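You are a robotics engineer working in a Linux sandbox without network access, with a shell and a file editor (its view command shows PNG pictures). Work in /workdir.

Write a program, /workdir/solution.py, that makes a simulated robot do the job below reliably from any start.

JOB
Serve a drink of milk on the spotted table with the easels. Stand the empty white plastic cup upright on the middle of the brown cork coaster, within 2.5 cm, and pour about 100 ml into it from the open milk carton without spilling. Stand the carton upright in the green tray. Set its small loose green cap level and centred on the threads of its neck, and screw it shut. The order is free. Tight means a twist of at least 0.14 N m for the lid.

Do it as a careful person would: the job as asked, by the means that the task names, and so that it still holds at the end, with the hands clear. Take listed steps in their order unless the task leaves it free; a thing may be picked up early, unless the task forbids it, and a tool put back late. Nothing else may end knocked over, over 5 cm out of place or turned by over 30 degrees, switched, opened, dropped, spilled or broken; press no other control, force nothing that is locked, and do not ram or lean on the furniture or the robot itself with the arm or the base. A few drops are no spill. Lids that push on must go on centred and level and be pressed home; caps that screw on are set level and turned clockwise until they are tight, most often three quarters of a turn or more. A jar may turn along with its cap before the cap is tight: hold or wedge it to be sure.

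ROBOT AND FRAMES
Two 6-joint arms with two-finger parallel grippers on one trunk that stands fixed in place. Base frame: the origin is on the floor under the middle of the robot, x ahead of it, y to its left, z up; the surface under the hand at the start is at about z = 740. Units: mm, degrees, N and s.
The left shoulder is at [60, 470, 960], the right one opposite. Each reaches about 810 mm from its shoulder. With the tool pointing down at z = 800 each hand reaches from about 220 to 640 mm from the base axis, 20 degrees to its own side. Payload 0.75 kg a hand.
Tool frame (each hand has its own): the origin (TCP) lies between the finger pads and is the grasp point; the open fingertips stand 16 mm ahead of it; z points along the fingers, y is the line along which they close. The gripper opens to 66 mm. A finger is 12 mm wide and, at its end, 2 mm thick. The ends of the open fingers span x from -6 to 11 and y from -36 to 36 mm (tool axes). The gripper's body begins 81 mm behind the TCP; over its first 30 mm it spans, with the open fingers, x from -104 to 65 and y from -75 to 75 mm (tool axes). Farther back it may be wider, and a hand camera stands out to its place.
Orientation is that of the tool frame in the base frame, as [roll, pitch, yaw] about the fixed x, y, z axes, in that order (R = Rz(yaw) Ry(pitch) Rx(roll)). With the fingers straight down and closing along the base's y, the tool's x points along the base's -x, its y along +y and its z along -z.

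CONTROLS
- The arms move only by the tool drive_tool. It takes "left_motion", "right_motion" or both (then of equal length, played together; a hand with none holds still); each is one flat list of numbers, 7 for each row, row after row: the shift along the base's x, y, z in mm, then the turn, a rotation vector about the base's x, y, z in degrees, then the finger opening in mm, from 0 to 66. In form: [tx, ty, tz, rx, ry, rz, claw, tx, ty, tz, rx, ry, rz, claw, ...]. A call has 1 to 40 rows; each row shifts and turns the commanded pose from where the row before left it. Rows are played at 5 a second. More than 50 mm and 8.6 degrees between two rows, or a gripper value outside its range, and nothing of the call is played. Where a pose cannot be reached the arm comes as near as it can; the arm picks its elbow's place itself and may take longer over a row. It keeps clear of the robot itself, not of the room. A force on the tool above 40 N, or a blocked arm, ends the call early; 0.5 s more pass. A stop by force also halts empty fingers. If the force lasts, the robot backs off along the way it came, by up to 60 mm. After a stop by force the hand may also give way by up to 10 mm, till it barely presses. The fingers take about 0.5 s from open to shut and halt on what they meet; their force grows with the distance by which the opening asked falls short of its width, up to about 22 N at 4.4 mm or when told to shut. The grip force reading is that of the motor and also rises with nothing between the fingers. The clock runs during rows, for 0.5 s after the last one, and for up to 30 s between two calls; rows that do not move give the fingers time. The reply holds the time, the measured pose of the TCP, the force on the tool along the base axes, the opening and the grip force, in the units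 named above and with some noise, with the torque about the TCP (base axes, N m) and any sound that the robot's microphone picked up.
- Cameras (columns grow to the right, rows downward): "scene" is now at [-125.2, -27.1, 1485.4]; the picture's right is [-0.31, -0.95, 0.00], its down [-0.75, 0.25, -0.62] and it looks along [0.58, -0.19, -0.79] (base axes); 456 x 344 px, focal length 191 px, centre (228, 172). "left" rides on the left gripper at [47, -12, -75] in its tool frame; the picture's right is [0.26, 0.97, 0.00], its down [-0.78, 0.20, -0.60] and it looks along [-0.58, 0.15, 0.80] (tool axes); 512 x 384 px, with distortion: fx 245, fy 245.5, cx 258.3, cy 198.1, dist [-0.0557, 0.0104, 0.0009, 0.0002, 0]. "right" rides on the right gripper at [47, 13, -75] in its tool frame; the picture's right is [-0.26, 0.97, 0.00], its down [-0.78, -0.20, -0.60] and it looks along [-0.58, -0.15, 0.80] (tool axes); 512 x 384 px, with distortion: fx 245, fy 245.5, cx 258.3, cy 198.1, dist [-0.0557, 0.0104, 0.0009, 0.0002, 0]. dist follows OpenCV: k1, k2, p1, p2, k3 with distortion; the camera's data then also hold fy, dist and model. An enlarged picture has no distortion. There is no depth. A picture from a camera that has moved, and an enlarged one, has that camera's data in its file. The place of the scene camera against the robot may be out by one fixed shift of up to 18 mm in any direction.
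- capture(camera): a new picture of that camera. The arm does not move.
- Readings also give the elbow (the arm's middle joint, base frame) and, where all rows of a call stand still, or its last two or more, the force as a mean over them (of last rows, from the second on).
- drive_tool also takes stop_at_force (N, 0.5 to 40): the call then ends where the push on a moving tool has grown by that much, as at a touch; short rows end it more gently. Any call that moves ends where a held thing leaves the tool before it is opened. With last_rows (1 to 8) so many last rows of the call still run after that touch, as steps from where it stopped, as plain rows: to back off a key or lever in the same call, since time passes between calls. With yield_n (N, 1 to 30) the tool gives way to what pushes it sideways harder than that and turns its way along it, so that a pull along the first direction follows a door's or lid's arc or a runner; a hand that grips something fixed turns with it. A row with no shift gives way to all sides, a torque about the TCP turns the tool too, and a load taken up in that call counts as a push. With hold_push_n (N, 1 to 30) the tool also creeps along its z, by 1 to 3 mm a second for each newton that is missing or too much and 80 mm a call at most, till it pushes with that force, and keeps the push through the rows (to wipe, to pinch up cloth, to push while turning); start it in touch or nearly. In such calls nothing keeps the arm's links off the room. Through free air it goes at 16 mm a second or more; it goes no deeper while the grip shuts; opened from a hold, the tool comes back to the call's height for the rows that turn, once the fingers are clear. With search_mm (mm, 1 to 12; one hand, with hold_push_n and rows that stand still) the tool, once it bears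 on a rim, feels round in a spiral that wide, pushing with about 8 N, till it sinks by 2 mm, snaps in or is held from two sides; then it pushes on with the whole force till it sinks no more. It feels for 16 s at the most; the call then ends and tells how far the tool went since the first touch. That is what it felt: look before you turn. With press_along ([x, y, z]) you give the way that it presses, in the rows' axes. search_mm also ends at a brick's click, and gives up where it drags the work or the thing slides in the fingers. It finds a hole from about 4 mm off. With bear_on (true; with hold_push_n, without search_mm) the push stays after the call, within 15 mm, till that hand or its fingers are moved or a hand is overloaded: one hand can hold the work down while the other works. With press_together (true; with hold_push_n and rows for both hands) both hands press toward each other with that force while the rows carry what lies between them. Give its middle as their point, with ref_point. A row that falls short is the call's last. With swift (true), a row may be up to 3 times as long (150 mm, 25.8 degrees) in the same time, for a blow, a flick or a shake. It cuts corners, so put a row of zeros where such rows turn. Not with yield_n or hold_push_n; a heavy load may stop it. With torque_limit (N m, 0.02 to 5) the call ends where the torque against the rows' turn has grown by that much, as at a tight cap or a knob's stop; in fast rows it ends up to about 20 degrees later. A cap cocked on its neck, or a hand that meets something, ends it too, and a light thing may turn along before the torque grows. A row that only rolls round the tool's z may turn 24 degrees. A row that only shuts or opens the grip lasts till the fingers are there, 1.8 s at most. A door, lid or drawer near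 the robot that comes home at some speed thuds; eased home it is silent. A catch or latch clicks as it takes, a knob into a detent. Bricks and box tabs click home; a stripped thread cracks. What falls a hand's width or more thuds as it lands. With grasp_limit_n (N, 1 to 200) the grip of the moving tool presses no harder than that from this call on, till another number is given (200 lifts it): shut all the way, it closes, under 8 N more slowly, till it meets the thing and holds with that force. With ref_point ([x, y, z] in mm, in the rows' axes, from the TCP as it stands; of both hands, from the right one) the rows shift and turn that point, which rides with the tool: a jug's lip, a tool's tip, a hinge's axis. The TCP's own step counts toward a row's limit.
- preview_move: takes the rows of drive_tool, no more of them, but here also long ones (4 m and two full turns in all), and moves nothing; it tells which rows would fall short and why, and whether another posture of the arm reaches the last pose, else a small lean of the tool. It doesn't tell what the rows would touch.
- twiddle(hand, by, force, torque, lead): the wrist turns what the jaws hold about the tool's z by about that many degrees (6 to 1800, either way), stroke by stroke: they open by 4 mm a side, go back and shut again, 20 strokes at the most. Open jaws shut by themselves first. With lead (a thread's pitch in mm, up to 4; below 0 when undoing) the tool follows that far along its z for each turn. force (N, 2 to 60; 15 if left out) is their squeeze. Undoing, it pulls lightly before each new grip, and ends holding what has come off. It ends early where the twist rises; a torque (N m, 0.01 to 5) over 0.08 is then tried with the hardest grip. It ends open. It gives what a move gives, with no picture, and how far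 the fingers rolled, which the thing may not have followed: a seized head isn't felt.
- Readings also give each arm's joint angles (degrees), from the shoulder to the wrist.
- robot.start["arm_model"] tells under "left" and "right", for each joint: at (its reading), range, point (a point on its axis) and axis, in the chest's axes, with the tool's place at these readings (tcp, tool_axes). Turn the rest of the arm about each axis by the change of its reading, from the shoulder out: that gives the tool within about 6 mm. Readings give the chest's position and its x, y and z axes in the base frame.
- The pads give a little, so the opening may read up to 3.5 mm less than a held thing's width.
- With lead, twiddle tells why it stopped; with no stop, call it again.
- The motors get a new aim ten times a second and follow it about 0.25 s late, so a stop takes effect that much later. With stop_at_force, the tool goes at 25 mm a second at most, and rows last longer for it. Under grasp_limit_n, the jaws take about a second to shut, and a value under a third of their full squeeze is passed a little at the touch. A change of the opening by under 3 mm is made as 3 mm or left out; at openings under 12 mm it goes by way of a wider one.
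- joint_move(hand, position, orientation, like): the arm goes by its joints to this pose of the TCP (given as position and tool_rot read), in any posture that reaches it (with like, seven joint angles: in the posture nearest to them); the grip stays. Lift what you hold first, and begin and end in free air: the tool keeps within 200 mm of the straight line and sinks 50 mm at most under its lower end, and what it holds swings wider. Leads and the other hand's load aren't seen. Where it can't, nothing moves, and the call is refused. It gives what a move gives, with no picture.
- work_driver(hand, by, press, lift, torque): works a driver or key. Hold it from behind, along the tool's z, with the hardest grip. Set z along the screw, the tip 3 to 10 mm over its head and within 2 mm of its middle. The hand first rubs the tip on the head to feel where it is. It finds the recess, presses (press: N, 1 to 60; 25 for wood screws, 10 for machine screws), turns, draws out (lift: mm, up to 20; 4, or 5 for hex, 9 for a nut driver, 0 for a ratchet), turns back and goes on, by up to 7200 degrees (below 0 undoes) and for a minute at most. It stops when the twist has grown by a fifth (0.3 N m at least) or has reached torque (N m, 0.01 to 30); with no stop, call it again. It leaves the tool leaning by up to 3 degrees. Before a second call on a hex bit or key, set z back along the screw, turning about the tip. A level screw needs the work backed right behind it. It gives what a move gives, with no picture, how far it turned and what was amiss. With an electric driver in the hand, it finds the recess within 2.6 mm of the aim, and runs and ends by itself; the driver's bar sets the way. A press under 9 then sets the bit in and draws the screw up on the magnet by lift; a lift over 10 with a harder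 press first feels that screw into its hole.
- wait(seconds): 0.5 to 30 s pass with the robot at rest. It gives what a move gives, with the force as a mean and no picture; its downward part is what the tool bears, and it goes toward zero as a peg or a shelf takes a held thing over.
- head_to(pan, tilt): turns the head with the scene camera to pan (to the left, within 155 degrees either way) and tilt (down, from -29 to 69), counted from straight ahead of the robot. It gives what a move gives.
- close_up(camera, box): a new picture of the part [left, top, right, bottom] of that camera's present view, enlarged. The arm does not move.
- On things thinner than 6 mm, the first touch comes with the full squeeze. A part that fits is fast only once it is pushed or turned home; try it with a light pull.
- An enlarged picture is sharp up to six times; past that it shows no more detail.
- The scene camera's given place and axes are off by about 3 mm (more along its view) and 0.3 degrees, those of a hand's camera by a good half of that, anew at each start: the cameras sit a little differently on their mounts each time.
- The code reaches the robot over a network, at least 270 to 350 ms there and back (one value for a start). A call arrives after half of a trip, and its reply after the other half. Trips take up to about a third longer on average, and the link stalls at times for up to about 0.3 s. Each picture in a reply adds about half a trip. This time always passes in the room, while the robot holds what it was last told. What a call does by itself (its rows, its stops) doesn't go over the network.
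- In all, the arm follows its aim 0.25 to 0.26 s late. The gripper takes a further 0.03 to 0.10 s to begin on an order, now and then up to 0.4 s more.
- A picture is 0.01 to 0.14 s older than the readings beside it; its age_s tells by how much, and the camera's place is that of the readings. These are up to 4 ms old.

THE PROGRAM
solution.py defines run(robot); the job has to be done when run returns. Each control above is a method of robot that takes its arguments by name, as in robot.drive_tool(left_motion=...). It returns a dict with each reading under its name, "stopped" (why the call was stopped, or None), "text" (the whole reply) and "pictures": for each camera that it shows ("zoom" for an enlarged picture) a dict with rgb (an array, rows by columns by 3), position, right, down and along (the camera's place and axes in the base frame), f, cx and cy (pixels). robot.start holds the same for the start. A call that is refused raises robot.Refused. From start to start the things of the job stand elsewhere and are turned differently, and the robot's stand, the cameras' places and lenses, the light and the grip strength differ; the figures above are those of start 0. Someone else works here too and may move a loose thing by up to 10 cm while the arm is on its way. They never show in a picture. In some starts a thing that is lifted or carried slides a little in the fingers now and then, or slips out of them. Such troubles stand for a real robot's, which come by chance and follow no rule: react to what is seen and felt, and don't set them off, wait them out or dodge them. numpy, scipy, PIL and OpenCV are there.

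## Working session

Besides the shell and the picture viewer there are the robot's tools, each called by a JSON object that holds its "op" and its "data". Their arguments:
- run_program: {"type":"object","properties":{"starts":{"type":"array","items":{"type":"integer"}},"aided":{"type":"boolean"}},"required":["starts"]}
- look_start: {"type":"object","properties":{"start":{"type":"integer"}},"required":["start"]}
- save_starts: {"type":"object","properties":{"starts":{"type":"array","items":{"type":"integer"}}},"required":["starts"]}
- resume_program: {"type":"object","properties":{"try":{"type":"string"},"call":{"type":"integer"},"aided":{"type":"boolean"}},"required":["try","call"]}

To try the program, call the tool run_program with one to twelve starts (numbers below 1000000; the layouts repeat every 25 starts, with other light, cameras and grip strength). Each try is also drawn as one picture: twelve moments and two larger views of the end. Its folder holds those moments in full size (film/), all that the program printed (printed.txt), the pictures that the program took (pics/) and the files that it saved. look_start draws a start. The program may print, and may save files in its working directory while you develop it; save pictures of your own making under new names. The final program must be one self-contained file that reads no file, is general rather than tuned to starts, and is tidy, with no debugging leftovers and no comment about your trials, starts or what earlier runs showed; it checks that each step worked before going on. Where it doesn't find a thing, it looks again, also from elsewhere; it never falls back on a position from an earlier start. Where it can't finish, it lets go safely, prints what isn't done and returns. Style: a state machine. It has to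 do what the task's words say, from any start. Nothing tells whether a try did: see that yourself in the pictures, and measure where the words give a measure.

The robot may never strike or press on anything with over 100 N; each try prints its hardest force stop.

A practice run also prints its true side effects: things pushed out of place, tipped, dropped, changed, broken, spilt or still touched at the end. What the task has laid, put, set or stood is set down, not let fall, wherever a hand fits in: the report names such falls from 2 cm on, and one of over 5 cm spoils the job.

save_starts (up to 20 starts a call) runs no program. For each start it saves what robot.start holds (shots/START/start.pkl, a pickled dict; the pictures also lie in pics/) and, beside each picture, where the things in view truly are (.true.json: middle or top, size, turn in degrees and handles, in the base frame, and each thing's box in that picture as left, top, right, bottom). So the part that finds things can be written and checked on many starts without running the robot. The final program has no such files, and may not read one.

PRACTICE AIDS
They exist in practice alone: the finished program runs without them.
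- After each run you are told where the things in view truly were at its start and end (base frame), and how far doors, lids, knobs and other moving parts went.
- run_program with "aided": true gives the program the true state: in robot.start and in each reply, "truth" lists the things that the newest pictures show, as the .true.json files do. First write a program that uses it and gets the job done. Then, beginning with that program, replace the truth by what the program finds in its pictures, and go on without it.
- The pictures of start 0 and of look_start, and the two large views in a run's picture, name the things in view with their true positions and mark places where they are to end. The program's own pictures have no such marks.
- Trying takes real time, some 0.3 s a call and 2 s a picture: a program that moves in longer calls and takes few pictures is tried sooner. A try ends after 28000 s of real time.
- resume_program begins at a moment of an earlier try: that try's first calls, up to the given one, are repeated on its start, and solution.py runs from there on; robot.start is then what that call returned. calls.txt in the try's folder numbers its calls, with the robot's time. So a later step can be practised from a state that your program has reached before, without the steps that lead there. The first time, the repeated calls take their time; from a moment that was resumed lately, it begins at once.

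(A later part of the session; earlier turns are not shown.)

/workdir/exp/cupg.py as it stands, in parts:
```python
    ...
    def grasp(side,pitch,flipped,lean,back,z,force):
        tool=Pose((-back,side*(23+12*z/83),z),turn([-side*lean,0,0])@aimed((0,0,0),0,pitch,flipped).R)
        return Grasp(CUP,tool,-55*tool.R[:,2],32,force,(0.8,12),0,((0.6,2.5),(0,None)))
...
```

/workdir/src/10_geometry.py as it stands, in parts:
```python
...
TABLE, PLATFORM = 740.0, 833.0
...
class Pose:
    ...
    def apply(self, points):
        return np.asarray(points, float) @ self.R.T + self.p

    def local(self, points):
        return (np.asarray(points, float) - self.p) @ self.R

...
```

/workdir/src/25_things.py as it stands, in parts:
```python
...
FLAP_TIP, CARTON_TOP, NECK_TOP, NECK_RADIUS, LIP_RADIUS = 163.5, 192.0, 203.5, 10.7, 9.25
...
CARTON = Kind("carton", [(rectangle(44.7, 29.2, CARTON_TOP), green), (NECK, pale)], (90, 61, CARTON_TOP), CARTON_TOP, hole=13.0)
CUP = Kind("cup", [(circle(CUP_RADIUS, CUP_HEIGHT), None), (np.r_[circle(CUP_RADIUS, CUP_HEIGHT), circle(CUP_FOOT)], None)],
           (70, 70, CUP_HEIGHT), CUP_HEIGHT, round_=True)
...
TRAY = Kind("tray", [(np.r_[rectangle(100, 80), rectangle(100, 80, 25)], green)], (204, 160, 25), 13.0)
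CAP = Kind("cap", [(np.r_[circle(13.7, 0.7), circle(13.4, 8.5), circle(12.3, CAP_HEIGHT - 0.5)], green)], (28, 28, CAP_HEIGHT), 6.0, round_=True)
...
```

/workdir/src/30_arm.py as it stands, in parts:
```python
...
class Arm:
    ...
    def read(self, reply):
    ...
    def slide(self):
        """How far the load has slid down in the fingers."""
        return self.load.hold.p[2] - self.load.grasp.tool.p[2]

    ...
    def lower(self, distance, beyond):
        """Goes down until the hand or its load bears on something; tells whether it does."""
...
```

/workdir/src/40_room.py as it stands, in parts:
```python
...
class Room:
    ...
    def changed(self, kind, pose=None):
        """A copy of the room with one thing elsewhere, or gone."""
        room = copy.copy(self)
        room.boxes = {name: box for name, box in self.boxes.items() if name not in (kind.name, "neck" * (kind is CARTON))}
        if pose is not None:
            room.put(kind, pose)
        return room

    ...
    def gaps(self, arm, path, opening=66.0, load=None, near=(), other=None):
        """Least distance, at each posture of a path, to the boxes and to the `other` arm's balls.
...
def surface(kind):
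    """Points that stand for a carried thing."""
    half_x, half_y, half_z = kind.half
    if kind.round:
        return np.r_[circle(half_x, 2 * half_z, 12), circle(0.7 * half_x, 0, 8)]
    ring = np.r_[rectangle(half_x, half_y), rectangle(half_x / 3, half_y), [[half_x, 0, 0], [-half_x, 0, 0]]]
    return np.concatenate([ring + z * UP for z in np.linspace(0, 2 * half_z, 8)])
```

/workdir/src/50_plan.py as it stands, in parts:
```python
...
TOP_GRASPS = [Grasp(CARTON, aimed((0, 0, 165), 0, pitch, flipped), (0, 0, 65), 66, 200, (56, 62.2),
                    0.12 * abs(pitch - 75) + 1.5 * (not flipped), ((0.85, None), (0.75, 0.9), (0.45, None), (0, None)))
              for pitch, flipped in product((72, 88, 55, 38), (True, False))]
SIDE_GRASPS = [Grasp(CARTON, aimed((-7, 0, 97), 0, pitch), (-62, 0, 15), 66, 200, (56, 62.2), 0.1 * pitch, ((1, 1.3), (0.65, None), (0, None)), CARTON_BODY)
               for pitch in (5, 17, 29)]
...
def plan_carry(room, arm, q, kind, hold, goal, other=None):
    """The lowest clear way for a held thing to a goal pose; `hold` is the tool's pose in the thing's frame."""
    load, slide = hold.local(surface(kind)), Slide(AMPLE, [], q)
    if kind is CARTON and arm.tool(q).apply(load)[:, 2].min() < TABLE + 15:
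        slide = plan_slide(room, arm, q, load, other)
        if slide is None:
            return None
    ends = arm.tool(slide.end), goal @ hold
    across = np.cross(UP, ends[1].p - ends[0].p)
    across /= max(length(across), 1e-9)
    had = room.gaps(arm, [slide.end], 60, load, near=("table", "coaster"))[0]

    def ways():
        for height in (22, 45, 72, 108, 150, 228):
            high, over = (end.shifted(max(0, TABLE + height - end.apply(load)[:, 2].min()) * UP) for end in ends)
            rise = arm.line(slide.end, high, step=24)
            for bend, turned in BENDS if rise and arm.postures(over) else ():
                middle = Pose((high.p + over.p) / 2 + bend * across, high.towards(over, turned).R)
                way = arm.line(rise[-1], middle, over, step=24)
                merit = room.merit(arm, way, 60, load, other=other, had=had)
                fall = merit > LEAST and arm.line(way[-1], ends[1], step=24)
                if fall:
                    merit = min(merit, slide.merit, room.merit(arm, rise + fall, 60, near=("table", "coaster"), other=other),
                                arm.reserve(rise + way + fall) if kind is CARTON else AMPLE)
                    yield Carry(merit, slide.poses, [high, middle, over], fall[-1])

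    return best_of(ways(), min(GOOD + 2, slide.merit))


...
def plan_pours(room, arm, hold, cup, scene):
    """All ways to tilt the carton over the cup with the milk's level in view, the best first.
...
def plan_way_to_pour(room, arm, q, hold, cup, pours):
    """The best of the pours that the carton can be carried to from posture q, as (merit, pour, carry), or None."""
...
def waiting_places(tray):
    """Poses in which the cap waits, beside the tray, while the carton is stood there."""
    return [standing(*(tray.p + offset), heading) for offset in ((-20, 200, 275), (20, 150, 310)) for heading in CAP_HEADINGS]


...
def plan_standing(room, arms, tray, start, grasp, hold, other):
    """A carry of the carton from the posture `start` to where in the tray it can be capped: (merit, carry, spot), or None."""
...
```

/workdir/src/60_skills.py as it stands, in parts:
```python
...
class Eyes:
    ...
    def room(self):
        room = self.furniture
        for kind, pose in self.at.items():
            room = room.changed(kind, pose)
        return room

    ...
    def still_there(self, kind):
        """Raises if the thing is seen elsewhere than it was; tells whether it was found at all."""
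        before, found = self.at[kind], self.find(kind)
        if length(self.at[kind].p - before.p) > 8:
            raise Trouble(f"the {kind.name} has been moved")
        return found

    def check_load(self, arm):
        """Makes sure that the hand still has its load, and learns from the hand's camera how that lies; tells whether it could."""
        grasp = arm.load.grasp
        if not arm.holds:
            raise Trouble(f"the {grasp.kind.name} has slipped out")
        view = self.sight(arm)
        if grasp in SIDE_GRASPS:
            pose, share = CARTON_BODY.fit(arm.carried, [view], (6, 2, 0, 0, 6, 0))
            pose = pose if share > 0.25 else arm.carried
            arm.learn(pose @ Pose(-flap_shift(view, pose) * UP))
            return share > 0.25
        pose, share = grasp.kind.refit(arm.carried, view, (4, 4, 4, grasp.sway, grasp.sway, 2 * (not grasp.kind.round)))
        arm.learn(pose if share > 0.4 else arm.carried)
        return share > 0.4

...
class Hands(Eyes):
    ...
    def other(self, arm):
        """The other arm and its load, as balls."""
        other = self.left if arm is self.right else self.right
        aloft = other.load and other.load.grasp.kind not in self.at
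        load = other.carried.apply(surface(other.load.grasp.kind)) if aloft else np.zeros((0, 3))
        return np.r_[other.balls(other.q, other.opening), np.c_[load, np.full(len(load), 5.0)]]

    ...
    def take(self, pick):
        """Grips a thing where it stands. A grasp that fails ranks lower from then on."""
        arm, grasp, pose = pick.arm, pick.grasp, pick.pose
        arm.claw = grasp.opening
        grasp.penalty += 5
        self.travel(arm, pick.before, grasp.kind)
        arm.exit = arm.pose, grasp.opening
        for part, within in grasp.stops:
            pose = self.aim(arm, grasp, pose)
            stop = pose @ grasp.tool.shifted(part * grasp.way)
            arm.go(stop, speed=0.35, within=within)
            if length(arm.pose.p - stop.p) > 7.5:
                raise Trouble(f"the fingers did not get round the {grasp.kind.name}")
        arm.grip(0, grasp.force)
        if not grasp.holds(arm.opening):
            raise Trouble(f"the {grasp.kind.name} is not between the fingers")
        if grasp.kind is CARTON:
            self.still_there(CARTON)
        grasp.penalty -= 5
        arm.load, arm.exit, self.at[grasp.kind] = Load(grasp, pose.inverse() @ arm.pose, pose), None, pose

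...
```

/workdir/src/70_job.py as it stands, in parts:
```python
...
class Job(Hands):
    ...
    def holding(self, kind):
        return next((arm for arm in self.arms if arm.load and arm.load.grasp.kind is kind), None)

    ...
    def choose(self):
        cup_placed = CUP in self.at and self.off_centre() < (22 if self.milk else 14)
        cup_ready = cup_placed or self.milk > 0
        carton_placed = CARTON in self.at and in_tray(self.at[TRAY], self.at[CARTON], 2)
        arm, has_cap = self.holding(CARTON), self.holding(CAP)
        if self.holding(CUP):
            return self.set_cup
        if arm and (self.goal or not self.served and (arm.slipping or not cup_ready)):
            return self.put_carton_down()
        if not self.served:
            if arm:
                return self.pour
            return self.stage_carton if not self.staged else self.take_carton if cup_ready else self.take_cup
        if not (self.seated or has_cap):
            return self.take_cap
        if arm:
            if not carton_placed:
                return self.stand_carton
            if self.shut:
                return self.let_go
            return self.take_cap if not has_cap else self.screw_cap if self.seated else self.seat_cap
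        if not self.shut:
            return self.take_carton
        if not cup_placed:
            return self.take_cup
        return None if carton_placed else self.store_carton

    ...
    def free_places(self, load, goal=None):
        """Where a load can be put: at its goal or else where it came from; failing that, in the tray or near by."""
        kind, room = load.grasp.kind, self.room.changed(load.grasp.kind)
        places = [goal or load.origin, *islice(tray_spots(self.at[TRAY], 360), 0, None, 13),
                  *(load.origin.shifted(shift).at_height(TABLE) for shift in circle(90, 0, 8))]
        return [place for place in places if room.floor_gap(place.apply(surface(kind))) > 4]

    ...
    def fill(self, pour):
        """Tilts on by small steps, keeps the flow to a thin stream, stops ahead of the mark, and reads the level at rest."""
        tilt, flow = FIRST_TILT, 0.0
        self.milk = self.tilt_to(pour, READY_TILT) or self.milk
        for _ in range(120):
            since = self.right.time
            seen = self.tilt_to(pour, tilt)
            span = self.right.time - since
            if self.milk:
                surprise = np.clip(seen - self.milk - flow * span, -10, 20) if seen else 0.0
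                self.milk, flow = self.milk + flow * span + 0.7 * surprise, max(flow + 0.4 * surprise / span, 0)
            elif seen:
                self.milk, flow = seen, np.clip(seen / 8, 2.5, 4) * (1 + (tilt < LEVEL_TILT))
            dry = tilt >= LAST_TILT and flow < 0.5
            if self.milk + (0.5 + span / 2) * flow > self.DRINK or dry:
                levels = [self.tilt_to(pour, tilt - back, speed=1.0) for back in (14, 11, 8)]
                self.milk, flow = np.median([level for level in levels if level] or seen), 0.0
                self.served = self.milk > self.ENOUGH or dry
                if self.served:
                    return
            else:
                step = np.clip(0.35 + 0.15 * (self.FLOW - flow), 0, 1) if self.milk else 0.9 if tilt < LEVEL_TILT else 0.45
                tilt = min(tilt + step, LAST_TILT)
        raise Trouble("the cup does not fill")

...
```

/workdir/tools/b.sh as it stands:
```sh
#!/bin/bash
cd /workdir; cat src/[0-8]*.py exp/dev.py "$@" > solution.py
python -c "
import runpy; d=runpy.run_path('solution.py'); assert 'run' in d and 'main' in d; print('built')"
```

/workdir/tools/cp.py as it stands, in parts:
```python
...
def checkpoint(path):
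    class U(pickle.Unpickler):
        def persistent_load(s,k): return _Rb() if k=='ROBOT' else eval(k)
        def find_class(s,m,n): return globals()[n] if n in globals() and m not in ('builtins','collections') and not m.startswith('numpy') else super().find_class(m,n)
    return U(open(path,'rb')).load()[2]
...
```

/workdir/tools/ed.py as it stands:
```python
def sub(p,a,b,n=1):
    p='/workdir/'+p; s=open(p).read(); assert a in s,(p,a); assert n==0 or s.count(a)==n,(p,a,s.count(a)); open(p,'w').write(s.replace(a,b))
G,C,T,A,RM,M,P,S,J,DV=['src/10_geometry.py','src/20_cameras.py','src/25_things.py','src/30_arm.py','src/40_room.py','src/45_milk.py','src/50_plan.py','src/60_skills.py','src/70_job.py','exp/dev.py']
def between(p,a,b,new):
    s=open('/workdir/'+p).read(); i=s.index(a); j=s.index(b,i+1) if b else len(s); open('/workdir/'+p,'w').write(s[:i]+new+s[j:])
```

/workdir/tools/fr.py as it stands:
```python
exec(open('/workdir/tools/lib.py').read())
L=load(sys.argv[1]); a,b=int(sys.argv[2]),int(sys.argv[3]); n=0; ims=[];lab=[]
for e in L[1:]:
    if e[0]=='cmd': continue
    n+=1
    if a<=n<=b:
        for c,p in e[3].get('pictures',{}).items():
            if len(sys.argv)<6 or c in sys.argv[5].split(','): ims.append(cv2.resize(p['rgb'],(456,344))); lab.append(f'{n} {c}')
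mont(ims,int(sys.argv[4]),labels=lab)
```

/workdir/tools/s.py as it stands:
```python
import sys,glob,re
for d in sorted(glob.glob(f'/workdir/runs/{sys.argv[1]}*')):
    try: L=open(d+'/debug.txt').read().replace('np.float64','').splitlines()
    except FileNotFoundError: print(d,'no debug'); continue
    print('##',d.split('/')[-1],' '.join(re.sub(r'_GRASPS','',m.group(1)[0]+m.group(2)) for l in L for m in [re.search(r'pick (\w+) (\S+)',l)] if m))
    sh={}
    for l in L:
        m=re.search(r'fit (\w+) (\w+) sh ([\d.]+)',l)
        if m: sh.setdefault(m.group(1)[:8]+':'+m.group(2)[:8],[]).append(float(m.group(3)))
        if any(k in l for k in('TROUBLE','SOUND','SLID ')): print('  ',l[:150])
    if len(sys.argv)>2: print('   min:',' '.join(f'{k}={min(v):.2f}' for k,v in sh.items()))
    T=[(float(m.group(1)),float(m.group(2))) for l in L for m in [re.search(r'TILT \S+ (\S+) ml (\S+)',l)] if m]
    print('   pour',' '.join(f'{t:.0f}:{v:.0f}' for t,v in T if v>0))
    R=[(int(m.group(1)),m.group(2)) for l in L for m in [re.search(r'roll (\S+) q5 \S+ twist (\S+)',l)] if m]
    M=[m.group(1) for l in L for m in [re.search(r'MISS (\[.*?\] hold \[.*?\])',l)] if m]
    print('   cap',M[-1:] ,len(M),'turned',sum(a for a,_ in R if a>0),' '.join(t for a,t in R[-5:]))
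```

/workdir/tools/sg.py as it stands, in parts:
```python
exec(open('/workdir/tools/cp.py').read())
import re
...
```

```bash
cd /workdir && python3 - <<'EOF'
exec(open('tools/ed.py').read())
sub(P,'''    """The lowest clear way for a held thing to a goal pose; `hold` is the tool's pose in the thing's frame."""
''','''    """A low, clear way for a held thing to a goal pose; `hold` is the tool's pose in the thing's frame.

    Where it can, the heavy carton goes so high that it would clear the tray's wall after a slide in the fingers.
    """
''')
sub(P,'''    had = room.gaps(arm, [slide.end], 60, load, near=("table", "coaster"))[0]
''','''    had = room.gaps(arm, [slide.end], 60, load, near=("table", "coaster"))[0]
    safe = (kind is CARTON) * (40 + min(CARTON_TOP - hold.p[2], 60))
''')
sub(P,'for height in (22, 45, 72, 108, 150, 228):','for height in sorted((22, 45, 72, 108, 150, 228), key=lambda height: (height < safe, abs(height - safe))):')
sub(S,'''        if grasp.kind is CARTON:
            self.still_there(CARTON)''','''        if grasp in SIDE_GRASPS:
            self.still_there(CARTON)''')
sub(J,'''self.milk, flow = np.median([level for level in levels if level] or seen), 0.0''','''self.milk = np.median([level for level in levels if level] or seen)''')
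EOF
cat tools/pl.py | head -40; cat tools/cp.py; ls runs/048_start202/*.pkl; tools/b.sh
```

```text
exec(open('/workdir/tools/lib.py').read())
sys.path.insert(0,'/workdir/tools'); from truth import truth,start
NAMES=dict(carton='long life milk carton',cup='plastic cup',coaster='cork coaster back',tray='finished work tray',cap='lid')
import os
class Rb: pass
L0=load('015'); SC=View([p for p in pics(L0) if p[2]=='scene'][1][3])
def setup(s):
    r=Rb(); r.start=start(s); T=truth(s); L,R=Arm(r,'left'),Arm(r,'right'); at={}
    for k in (CARTON,CUP,TRAY,COASTER,CAP):
        t=T[NAMES[k.name]]; at[k]=standing(*t['centre'][:2],740,t['yaw']+90*(k is TRAY))
    room=Room(); room.put_robot(177+float(os.environ.get('PX',0)))
    for k in at: room.put(k,at[k])
    d=at[CAP].p[:2]-[300,170]; room.put_easel(0,455+d[0],-60+d[1],420+d[1]); room.put_easel(1,425+d[0],-810+d[1],-330+d[1])
    return L,R,room,at
def ds(p): return f'{p.arm.side[0]} g{[G.index(p.grasp) for G in (TOP_GRASPS,SIDE_GRASPS,RIM_GRASPS,CAP_GRASPS) if p.grasp in G][0]} y{p.pose.yaw:.0f} m{p.merit:.0f}'
def gname(g): return [n+str(G.index(g)) for n,G in zip('TSRC',(TOP_GRASPS,SIDE_GRASPS,RIM_GRASPS,CAP_GRASPS)) if g in G][0]
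def ds(p): return f'{p.arm.side[0]}{gname(p.grasp)} y{p.pose.yaw:.0f} m{p.merit:.0f} q2={p.at[2]:.0f}'
if __name__=='__main__':
  for s in map(int,sys.argv[1:]) if len(sys.argv)>1 else range(25):
    L,R,room,at=setup(s); t0=time.time(); cup=at[COASTER].at_height(744); txt=''
    def cupmove(): return plan_move(room,plan_picks(room,[R,L],at[CUP],RIM_GRASPS),lambda p:[standing(*cup.p,p.yaw+a) for a in (0,-40,40)])
    for i in range(3):
        m=cupmove(); sv=plan_serving(room,R,[at[CARTON]],cup,SC)
        txt+=f' [cup {m and (round(m[0]),ds(m[1]))} serve {sv and (round(sv[0]),ds(sv[1]))}]'
        if m and sv and min(m[0],sv[0])>GOOD-4*i: break
        mv=plan_staging(room,[R,L],at,cup,SC)
        if not mv: txt+=' NO STAGING'; break
        c=plan_carry(room.changed(CARTON),mv[1].arm,mv[1].at,CARTON,mv[1].grasp.tool,mv[2])
        at[CARTON]=mv[2]; room=room.changed(CARTON,mv[2])
        txt+=f' stage {mv[0]:.0f} {ds(mv[1])} {"SLIDE" if c.slide else ""} -> {(mv[2].p-at[TRAY].p).round()}'
    if sv:
        p=sv[1]; room=room.changed(CUP,cup).changed(CARTON); at[CUP]=cup; hold=p.grasp.tool
        w=plan_way_to_pour(room,R,p.at,hold,cup,plan_pours(room,R,hold,cup,SC)); R.read_q=w[1].ready; R.load=Load(p.grasp,hold,None)
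        txt+=f' pour h{w[1].heading} s{w[1].side} m{w[1].merit:.0f}+{w[1].bonus:.1f} c{w[2].merit:.0f} {"SLIDE" if w[2].slide else ""}'
        L.read_q=L.postures(aimed(Hands.PARKING['left'],0,90))[0]; t1=time.time()
        pickle.dump(({k.name:v for k,v in at.items()},room,R.read_q,SIDE_GRASPS.index(p.grasp),w[1]),open(f'/tmp/stand_{s}.pkl','wb'))
        oth=np.r_[R.balls(R.q,60),np.c_[(R.tool(R.q)@hold.inverse()).apply(surface(CARTON)),np.full(len(surface(CARTON)),5.)]]
        cm=plan_move(room,plan_picks(room,[L],at[CAP],CAP_GRASPS),lambda _:waiting_places(at[TRAY])[::2],oth)
        txt+=f' CAP {cm and (round(cm[0]),ds(cm[1]))} {time.time()-t1:.0f}s'; t1=time.time()
        if cm: L.read_q=plan_carry(room.changed(CAP),L,cm[1].at,CAP,cm[1].grasp.tool,cm[2],oth).end
exec(open('/workdir/tools/lib.py').read())
class _Rb: Refused=RuntimeError
def checkpoint(path):
    class U(pickle.Unpickler):
        def persistent_load(s,k): return _Rb() if k=='ROBOT' else eval(k)
        def find_class(s,m,n): return globals()[n] if n in globals() and m not in ('builtins','collections') and not m.startswith('numpy') else super().find_class(m,n)
    return U(open(path,'rb')).load()[2]
def limit(room,arm,path,opening,near=()):
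    out={}
    for name in room.boxes:
        r=copy.copy(room); r.boxes={name:room.boxes[name]}
        out[name]=r.gaps(arm,path,opening,near=near).min()
    out['ease']=2*arm.ease(path)
    return ' '.join(f'{k}={v:.0f}' for k,v in sorted(out.items(),key=lambda x:x[1])[:3])
runs/048_start202/cp_108_let_go.pkl
runs/048_start202/cp_111_survey.pkl
runs/048_start202/cp_118_take_cup.pkl
runs/048_start202/cp_127_set_cup.pkl
runs/048_start202/cp_136_let_go.pkl
runs/048_start202/cp_139_survey.pkl
runs/048_start202/cp_13_stage_carton.pkl
runs/048_start202/cp_145_take_carton.pkl
runs/048_start202/cp_163_pour.pkl
runs/048_start202/cp_170_set_carton.pkl
runs/048_start202/cp_182_let_go.pkl
runs/048_start202/cp_185_survey.pkl
runs/048_start202/cp_202_recover.pkl
runs/048_start202/cp_204_survey.pkl
runs/048_start202/cp_217_recover.pkl
runs/048_start202/cp_219_survey.pkl
runs/048_start202/cp_232_recover.pkl
runs/048_start202/cp_234_survey.pkl
runs/048_start202/cp_247_recover.pkl
runs/048_start202/cp_249_survey.pkl
runs/048_start202/cp_262_recover.pkl
runs/048_start202/cp_264_wind_up.pkl
runs/048_start202/cp_30_set_carton.pkl
runs/048_start202/cp_38_recover.pkl
runs/048_start202/cp_40_survey.pkl
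runs/048_start202/cp_46_stage_carton.pkl
runs/048_start202/cp_65_set_carton.pkl
runs/048_start202/cp_73_recover.pkl
runs/048_start202/cp_75_survey.pkl
runs/048_start202/cp_81_stage_carton.pkl
runs/048_start202/cp_99_set_carton.pkl
runs/048_start202/log.pkl
built
```

```bash
cd /workdir && cat tools/r.sh; tools/r.sh runs/048_start202/cp_163_pour.pkl; cat > /tmp/h.py <<'EOF'
exec(open('/workdir/tools/cp.py').read())
import glob
for f in sorted(glob.glob('/workdir/runs/04[78]_*/cp_*.pkl')):
    st=f.split('_',3)[-1][:-4]
    if st not in ('set_carton','pour','stand_carton'): continue
    j=checkpoint(f); arm=j.holding(CARTON); room=j.room.changed(CARTON); t=time.time()
    if st=='set_carton':
        g=j.free_places(arm.load,j.goal)[0]; c=plan_carry(room,arm,arm.q,CARTON,arm.load.hold,g,j.other(arm))
    elif st=='pour':
        w=plan_way_to_pour(room,arm,arm.q,arm.load.hold,j.at[CUP],plan_pours(room,arm,arm.load.hold,j.at[CUP],j.scene)); c=w and w[2]
    else:
        if j.left.load: j.left.read_q=plan_carry(j.room.changed(CAP),j.left,j.left.q,CAP,j.left.load.hold,waiting_places(j.at[TRAY])[0],j.other(j.left)).end-j.left.error[:6]; j.at.pop(CAP,None); room=j.room.changed(CARTON)
        p=plan_standing(room,j.arms,j.at[TRAY],arm.q,arm.load.grasp,arm.load.hold,j.other(arm)); c=p and p[1]
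    load=arm.load.hold.local(surface(CARTON))
    print(f.split('/')[3],st,'top' if arm.load.grasp in TOP_GRASPS else 'side',c and (round(c.merit),[round(p.apply(load)[:,2].min()-TABLE) for p in c.poses]),f'{time.time()-t:.0f}s',flush=True)
EOF
timeout 500 python3 /tmp/h.py 2>&1 | awk '{printf "%s %s %s %s %s%s%s %s | ", substr($1,10),substr($2,1,5),$3,$4,$5,$6,$7,$8; if (NR%3==0) print ""}'
```

```text
#!/bin/bash
# r.sh checkpoint.pkl files... : build with embedded checkpoint
cp=$1; shift; /workdir/tools/b.sh "$@"
python -c "
import zlib,base64; print('RESUME=',base64.b64encode(zlib.compress(open('$cp','rb').read())))" >> /workdir/solution.py
built
126 stand side (17, [108,85,108]) 1s | 126 pour side (25, [108,86,108]) 1s | 135 stand side None 1s  | 
135 set_c side (18, [108,94,108]) 0s | 135 stand side (16, [108,108,108]) 1s | 135 set_c top (17, [45,45,45]) 0s | 
135 pour side (19, [108,94,108]) 1s | 136 stand side (18, [108,105,108]) 1s | 136 set_c top (18, [72,72,72]) 0s | 
136 pour side (17, [108,104,108]) 1s | 137 pour side (24, [108,88,108]) 1s | 137 stand side (10, [150,126,150]) 1s | 
137 stand side (13, [151,106,108]) 1s | 137 set_c top (13, [72,72,72]) 0s | 140 pour side (21, [108,85,108]) 1s | 
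140 stand side None 0s  | 140 set_c side (21, [108,85,108]) 0s | 140 set_c side (11, [108,108,108]) 0s | 
140 stand side (6, [45,45,45]) 2s | 140 set_c top (13, [72,72,72]) 0s | 145 stand side (25, [108,82,108]) 1s | 
145 set_c top (25, [72,72,72]) 0s | 145 pour side (24, [108,82,108]) 1s | 148 stand side (14, [228,225,228]) 1s | 
148 pour side (13, [108,94,108]) 1s | 154 stand side (10, [108,86,108]) 1s | 154 set_c top (19, [72,72,72]) 0s | 
154 pour side (19, [108,86,108]) 0s | 159 stand side (20, [108,109,108]) 0s | 159 set_c top (25, [72,72,72]) 0s | 
159 pour side (25, [108,84,108]) 0s | 160 stand side (18, [108,105,108]) 0s | 160 set_c top (16, [45,45,45]) 0s | 
160 pour side (12, [108,86,108]) 1s | 161 stand side (18, [108,105,108]) 1s | 161 set_c top (18, [72,72,72]) 0s | 
161 pour side (17, [108,104,108]) 1s | 163 pour side (25, [108,108,108]) 1s | 163 set_c top (14, [72,72,72]) 0s | 
163 pour side (25, [108,108,108]) 1s | 163 stand side (20, [108,88,108]) 1s | 163 pour side (25, [108,92,108]) 1s | 
200 stand side (25, [108,91,108]) 1s | 200 set_c top (24, [72,72,72]) 0s | 200 pour side (25, [108,92,108]) 1s | 
202 pour side (25, [108,90,108]) 1s | 202 set_c side (25, [108,83,108]) 0s | 202 set_c top (25, [72,72,72]) 0s | 
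202 set_c top (25, [72,72,72]) 0s | 202 set_c top (25, [72,72,72]) 0s | 203 stand side (18, [108,105,108]) 1s | 
203 set_c top (25, [72,72,72]) 0s | 203 pour side (17, [108,104,108]) 1s | 205 stand side (19, [108,96,108]) 1s | 
205 set_c top (25, [72,72,72]) 0s | 205 pour side (25, [108,91,108]) 1s | 207 stand side (25, [108,102,108]) 1s | 
207 set_c top (17, [45,45,45]) 0s | 207 pour side (19, [108,88,108]) 1s | 208 stand side (25, [108,89,108]) 1s | 
208 set_c top (25, [72,72,72]) 0s | 208 pour side (21, [108,90,108]) 1s | 214 stand side (10, [108,104,108]) 2s | 
214 set_c top (16, [45,45,45]) 0s | 214 pour side (17, [108,86,108]) 1s | 216 stand side None 0s  | 
216 set_c side (22, [150,130,150]) 0s | 216 stand side (9, [72,72,72]) 1s | 216 pour side (11, [150,130,150]) 1s | 
218 pour side (19, [108,87,108]) 1s | 218 stand side (25, [108,90,108]) 1s | 218 set_c top (17, [45,45,45]) 0s | 
219 stand side (18, [108,90,108]) 1s | 219 set_c top (24, [72,72,72]) 0s | 219 pour side (14, [108,86,108]) 1s | 
221 stand side (23, [108,96,108]) 1s | 221 set_c top (25, [72,72,72]) 0s | 221 pour side (25, [108,97,108]) 1s | 
224 stand side (10, [108,86,108]) 3s | 224 set_c top (25, [72,72,72]) 0s | 224 pour side (16, [108,104,108]) 1s | 
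```

{"op": "resume_program", "data": {"try": "runs/048_start202", "call": 163}}

```text
start 202: the program ran to its end; ended at 708 s after 262 calls; force stops 0; side effects: none; picture: runs/049_start202/film.png
truly, at the start (base frame, mm): plastic cup middle [406.0, -167.0, 782.0], turned -30.0 degrees; cork coaster back middle [261.0, -182.0, 742.0], turned 92.0 degrees; long life milk carton middle [323.0, -52.0, 842.0], turned -14.0 degrees; finished tray top [340.0, 90.0, 744.0], turned -90.0 degrees; finished work tray middle [340.0, 90.0, 752.0], turned -90.0 degrees; near table easel board middle [573.0, 228.0, 909.0], turned to 56.2 degrees (shut 20.0, open 80.0); flower painting middle [539.0, 278.0, 885.0], turned -90.0 degrees; pencil sketch middle [405.0, -175.0, 740.0], its own corners [[396.0, 7.0, 740.0], [231.0, -123.0, 740.0], [414.0, -357.0, 741.0], [579.0, -227.0, 740.0]], 100% lying open; lid middle [300.0, 220.0, 745.0], turned -180.0 degrees; coloured pencil middle [278.0, -299.0, 744.0], turned -160.0 degrees; blank canvas middle [554.0, -532.0, 952.0], turned -90.0 degrees; far table easel board middle [543.0, -522.0, 909.0], turned to 56.2 degrees (shut 20.0, open 80.0)
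truly, at the end (base frame, mm): plastic cup middle [258.0, -190.0, 786.0], turned 13.0 degrees; cork coaster back middle [261.0, -182.0, 742.0], turned 92.0 degrees; long life milk carton middle [327.0, 88.0, 845.0], turned 44.0 degrees; blank canvas middle [553.0, -532.0, 952.0], turned -90.0 degrees; far table easel board middle [543.0, -522.0, 909.0], turned to 56.2 degrees (shut 20.0, open 80.0); lid middle [327.0, 88.0, 945.0], turned -152.0 degrees; pencil sketch middle [365.0, -635.0, 740.0], its own corners [[465.0, -535.0, 740.0], [255.0, -546.0, 740.0], [265.0, -735.0, 740.0], [475.0, -724.0, 740.0]], 100% lying open; flower painting middle [539.0, 278.0, 885.0], turned -90.0 degrees; coloured pencil middle [278.0, -299.0, 744.0], turned -160.0 degrees; near table easel board middle [573.0, 228.0, 909.0], turned to 56.2 degrees (shut 20.0, open 80.0)
truly, parts that move: near table easel board turns from 20 (shut) to 80 (open) degrees: 56.2 at the start, 56.2 to 56.2 on the way, 56.2 at the end; far table easel board turns from 20 (shut) to 80 (open) degrees: 56.2 at the start, 56.2 to 56.2 on the way, 56.2 at the end; near table easel stay turns from -45 (shut) to 60 (open) degrees: 0.2 at the start, 0.2 to 0.2 on the way, 0.2 at the end
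pour: the carton did not come up with the hand
pour h190 s90 m21
Done: 98 ml served, carton shut and in the tray.
calls 425 t 705.6 cpu 20
```

```bash
cd /workdir && python3 tools/s.py 049; grep -n "LOAD\|carry merit\|TROUBLE" runs/049_start202/debug.txt | cut -c1-200 | head -20
```

```text
## 049_start202 rSIDE[1] lCAP[0]
   [168 344]   LOAD carton slide 97.2 SLID tilt 0 [314.4  66.  850.8] None
   [173 356] !! TROUBLE the carton did not come up with the hand
   [358 586]   LOAD cap slide 4.2 SLID tilt 0 [ 329.4  285.4 1019.2] None
   [365 599]   LOAD carton slide 17.6 SLID tilt 2 [327.3  88.5 938.5] None
   [373 610]   LOAD cap slide 6.8 SLID tilt 0 [ 330.2  286.3 1015.8] None
   [375 615]   LOAD cap slide 4.1 SLID tilt 0 [331.1  87.4 975.6] None
   pour 96:6 96:12 97:20 97:32 97:42 98:47 98:61 99:66 98:73 99:81 99:86 100:90 100:98 86:98 89:98 93:97
   cap ['[-0.1  0.   5.5] hold [ 0.1  0.1 21.1]'] 3 turned 271 0.08 0.13 -0.02 0.23 0.3
2:[163 335]   carry merit 25  [array([313. ,  64.3, 945.2]), array([343.2, -58.7, 930.6]), array([ 373.5, -181.7,  916. ])] q [ 60.   39.6 106.2 -21.9 -40.6  12.7] burden 11.4
10:[168 344]   LOAD carton slide 97.2 SLID tilt 0 [314.4  66.  850.8] None
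17:[173 356] !! TROUBLE the carton did not come up with the hand
50:[200 405]   carry merit 22  [array([312.1,  65.5, 946.8]), array([341.7, -58.1, 931.5]), array([ 371.3, -181.7,  916.3])] q [ 61.3  40.6 105.2 -18.  -40.   10.3] burden 11.5
57:[204 412]   LOAD carton slide 1.8  tilt 0 [313.2  73.  946.4] None
64:[207 419]   LOAD carton slide 6.2  tilt 66 [ 372.8 -178.6  920.2] None
345:[354 577]   carry merit 22  [array([306.6, 216. , 780.4]), array([317.3, 250.8, 906.9]), array([ 328. ,  285.6, 1033.4])] q [ 45.5  25.6 119.6  -0.   34.8 125.3] burden 8.1
349:[356 580]   LOAD cap slide 0.9  tilt 0 [307.8 215.8 768.7] None
354:[358 586]   LOAD cap slide 4.2 SLID tilt 0 [ 329.4  285.4 1019.2] None
356:[359 586]   carry merit 25  [array([ 365.1, -180.3,  917.7]), array([346. , -48.1, 934.4]), array([326.9,  84.1, 951.2])] q [ 18.8  30.5 130.4 -69.  -75.9 -48.8] burden 8.1
360:[362 591]   LOAD carton slide 6.2  tilt 65 [ 363.2 -174.3  919.5] None
367:[365 599]   LOAD carton slide 17.6 SLID tilt 2 [327.3  88.5 938.5] None
379:[371 608]   carry merit 20  [array([ 329.3,  285.3, 1035.4]), array([ 330.2,  185.5, 1012.3]), array([331.1,  85.7, 989.2])] q [ 34.1  -6.  101.6  -0.1  84.   49.2] burden 6.3
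384:[373 610]   LOAD cap slide 6.8 SLID tilt 0 [ 330.2  286.3 1015.8] None
389:[375 615]   LOAD cap slide 4.1 SLID tilt 0 [331.1  87.4 975.6] None
```

```bash
cd /workdir && sed -n 2,22p runs/049_start202/debug.txt | cut -c1-200; python3 tools/fr.py 049_start202 1 12 4
```

```text
[163 335]   carry merit 25  [array([313. ,  64.3, 945.2]), array([343.2, -58.7, 930.6]), array([ 373.5, -181.7,  916. ])] q [ 60.   39.6 106.2 -21.9 -40.6  12.7] burden 11.4
[166 344]   go r [313.   64.3 945.2] gap [ 0.7  0.2  2.5  0.3  0.1 -0.1] calls 3 open 60.0 F [ 3.2  5.7 -7.4]
[167 344]   fit CARTON_BODY loadpou sh 0.22 d [-0.5 -2.7  0.   0.1 -0.  -0. ] mid [313.5  67.8 947.8] 75 0 true None
[167 344]   LEARN [ -0.   -0.  -94.5] [0. 0. 0.]
[168 344]   fit CARTON g sh 0.82 d [-0.4 -3.4 -1.2  0.4 -0.1 -0. ] mid [313.5  66.5 852.1] 75 0 true None
[168 344]   refit 0.82 [-4.7 -0.6 -1.2]
[168 344]   LEARN [ 0.  -0.  -2.5] [ 0. -0.  0.]
[168 344]   ALIGN [ 0.4 -4.5  0. ]
[168 344]   LOAD carton slide 97.2 SLID tilt 0 [314.4  66.  850.8] None
[169 347]   go r [313.   64.3 947.2] gap [-0.1  1.   0.2 -0.  -0.1  0.1] calls 1 open 60.0 F [ 0.1  1.9 -3.9]
[170 349]   go r [313.1  63.3 933.2] gap [-0.2  0.3 -3.6 -0.   0.1 -0.1] calls 1 open 60.0 F [0.7 3.6 3.7]
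[171 351]   relax [-0.1  0.1  0.3  0.1 -0.   0. ]
[171 351]   set [ 0.3 -0.7 -1.1] None
[172 353]   grip r (66,) 66.0 0.1 moved [ 0.4 -0.1  0.3]
[173 356]   go r [296.9   3.1 951.7] gap [-1.2  0.3 -0.6 -0.3  0.2 -0.1] calls 1 open 66.0 F [ 2.2  0.9 -2.5]
[173 356] !! TROUBLE the carton did not come up with the hand
[173 356] == recover cpu 2
[175 359] == survey cpu 2
[177 364]   jump r [ 46.2  10.2 119.1 -26.5 -15.9  14.8] -> [ 23.8  -1.8 117.2 -18.1  19.6   2.6]
[179 369]   fit CARTON confirm sh 0.87 d [-1.2  2.6  0.  -0.  -0.   0.1] mid [313.2  72.5 845.8] 75 0 true None
[180 369]   fit CUP confirm sh 0.80 d [-0.5 -0.4  0.   0.  -0.  -0.8] mid [ 264.3 -194.7  785.5] -20 0 true None
```

View /workdir/view/a.png

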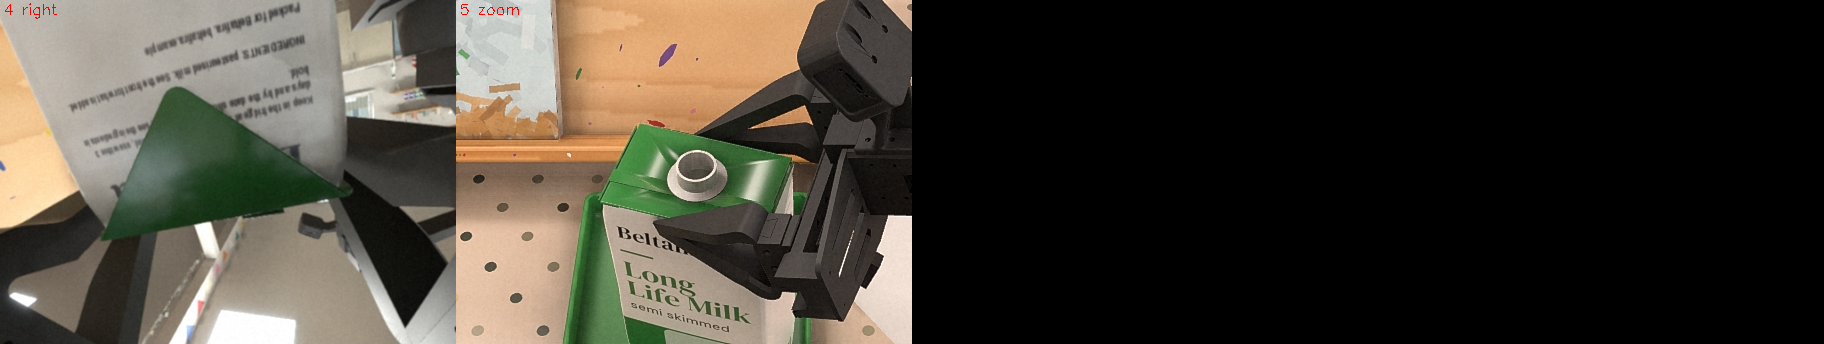

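```bash
cd /workdir && cat > /tmp/t.py <<'EOF'
exec(open('/workdir/tools/lib.py').read())
def show(run,a,b,side='right'):
    L=load(run); n=0
    for e in L[1:]:
        if e[0]=='cmd': continue
        n+=1
        if a<=n<=b and side+'_position' in e[3]:
            r=e[3]; print(n,e[0],len(e[2].get(side+'_motion',[]))//7,r['t'],r[side+'_position'],'F',r[side+'_ft_force'],'op',r[side+'_opening'],r[side+'_grip_force'],[l for l in r['text'].splitlines() if any(w in l.lower() for w in('sound','thud','heard','microph'))])
show('049_start202',1,9); print(); show('048_start202',160,176); print(); show('048_start202',27,36);print(); show('048_start202',62,70)
L=load('049_start202'); print([e for e in L[1:] if e[0]!='cmd'][1][3]['text'])
EOF
python3 /tmp/t.py; ls runs/049_start202 runs/049_start202/film | head -40
```

```text
1 drive_tool 17 340.9 [318.0, 63.3, 936.5] F [3.3, 4.5, 0.2] op 60.0 32.9 []
2 drive_tool 4 342.5 [318.3, 63.1, 938.2] F [6.0, 12.3, -8.6] op 60.0 32.3 []
3 drive_tool 4 344.1 [317.1, 64.0, 942.3] F [3.2, 5.7, -7.4] op 60.0 32.6 []
6 drive_tool 6 347.0 [317.2, 67.8, 946.6] F [0.1, 1.9, -3.9] op 60.0 33.3 []
7 drive_tool 8 349.4 [317.5, 67.5, 936.6] F [0.7, 3.6, 3.7] op 60.0 32.5 []
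8 drive_tool 3 350.7 [317.5, 67.5, 936.6] F [0.2, 0.6, -0.1] op 60.0 32.6 []
9 drive_tool 3 352.7 [317.5, 67.5, 936.7] F [-1.0, -1.9, 1.3] op 66.0 0.1 []

161 drive_tool 12 333.5 [318.3, 63.9, 845.2] F [-1.3, -3.3, -0.4] op 66.0 0.1 []
162 drive_tool 3 335.1 [318.4, 64.0, 845.3] F [-1.9, -3.0, 0.8] op 60.3 33.2 []
164 drive_tool 14 340.6 [318.0, 61.6, 894.1] F [1.9, 1.0, -8.9] op 60.3 33.2 []
165 drive_tool 4 342.1 [316.7, 63.2, 906.7] F [2.0, 3.8, -9.8] op 60.3 33.0 []
168 drive_tool 25 348.8 [381.9, -178.1, 886.4] F [2.3, 1.1, -11.9] op 61.8 32.1 []
171 drive_tool 9 352.8 [380.2, -177.9, 906.5] F [-3.5, 0.1, -5.3] op 61.8 33.1 []
174 drive_tool 25 359.8 [318.5, 67.9, 969.6] F [-0.5, -3.3, -6.8] op 60.0 27.7 []

27 drive_tool 11 56.0 [323.8, -58.0, 904.8] F [-0.6, 1.3, -0.9] op 66.0 0.0 []
28 drive_tool 3 57.6 [323.9, -58.0, 904.9] F [-0.7, -0.3, -0.4] op 60.0 33.1 []
31 drive_tool 12 62.9 [322.0, -59.0, 939.1] F [0.5, -0.1, -9.4] op 60.0 33.2 []
32 drive_tool 4 64.5 [323.4, -57.4, 946.5] F [3.7, 13.2, -4.7] op 60.0 33.5 []
34 drive_tool 7 67.3 [323.7, -56.4, 938.6] F [4.2, 10.0, -3.7] op 60.3 33.4 []
35 drive_tool 9 69.9 [323.8, -56.5, 928.0] F [-0.3, 5.2, 6.8] op 60.0 33.2 []
36 drive_tool 3 71.2 [323.6, -56.5, 928.0] F [2.1, 6.9, 1.1] op 60.0 32.9 []

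62 drive_tool 11 129.3 [322.8, -56.2, 905.5] F [-0.5, -0.3, -1.6] op 66.0 0.0 []
63 drive_tool 3 130.9 [322.8, -56.2, 905.7] F [-0.4, -2.1, -0.1] op 60.0 32.9 []
66 drive_tool 12 136.2 [321.1, -56.0, 940.6] F [6.2, 17.1, -3.2] op 60.3 33.2 []
67 drive_tool 4 137.8 [321.2, -57.5, 949.0] F [-0.3, -1.9, -9.3] op 60.3 32.6 []
69 drive_tool 6 140.4 [323.8, -56.7, 946.6] F [0.5, 1.0, -6.2] op 60.3 32.7 []
70 drive_tool 9 142.9 [324.1, -55.8, 936.2] F [1.7, 7.4, 6.8] op 60.3 33.0 []
t: 342.5
left_position: [223.8, 409.6, 1080.2]
left_tool_rot: [177.3, -1.4, 179.1]
left_ft_force: [-0.4, 0.0, -0.3]
left_ft_torque: [0.0, 0.01, -0.04]
left_opening: 66.0
left_grip_force: 0.0
left_joint angles: [22.5, -33.5, 0.0, 116.5, -2.0, 99.3, 21.3]
left_elbow: [-46.8, 513.9, 1243.0]
right_position: [318.3, 63.1, 938.2]
right_tool_rot: [-179.2, 72.0, -105.9]
right_ft_force: [6.0, 12.3, -8.6]
right_ft_torque: [-0.14, 0.12, -0.08]
right_opening: 60.0
right_grip_force: 32.3
right_joint angles: [59.9, 26.1, 0.0, 106.6, -28.7, -27.1, 21.5]
right_elbow: [153.0, -309.9, 1202.9]
right joints allow a turn about the tool's z of: [150.0, -190.0]
chest position: [-0.0, 0.2, 959.9]
chest axes: [[1.0, 0.0, -0.0001], [0.0, 1.0, 0.0], [0.0001, 0.0, 1.0]]
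head pan, tilt: [-0.1, 50.0]
runs/049_start202:
calls.txt
cp_163_pour.pkl
cp_173_recover.pkl
cp_175_survey.pkl
cp_183_take_carton.pkl
cp_200_pour.pkl
cp_341_take_cap.pkl
cp_354_stand_carton.pkl
cp_370_seat_cap.pkl
cp_387_screw_cap.pkl
cp_410_let_go.pkl
cp_416_survey.pkl
cp_425_wind_up.pkl
debug.txt
film
film.png
log.pkl
pics
printed.txt
solution.py

runs/049_start202/film:
00_0s.png
01_33s.png
02_58s.png
03_104s.png
04_136s.png
05_178s.png
06_233s.png
07_296s.png
08_369s.png
09_483s.png
10_599s.png
11_708s.png
```

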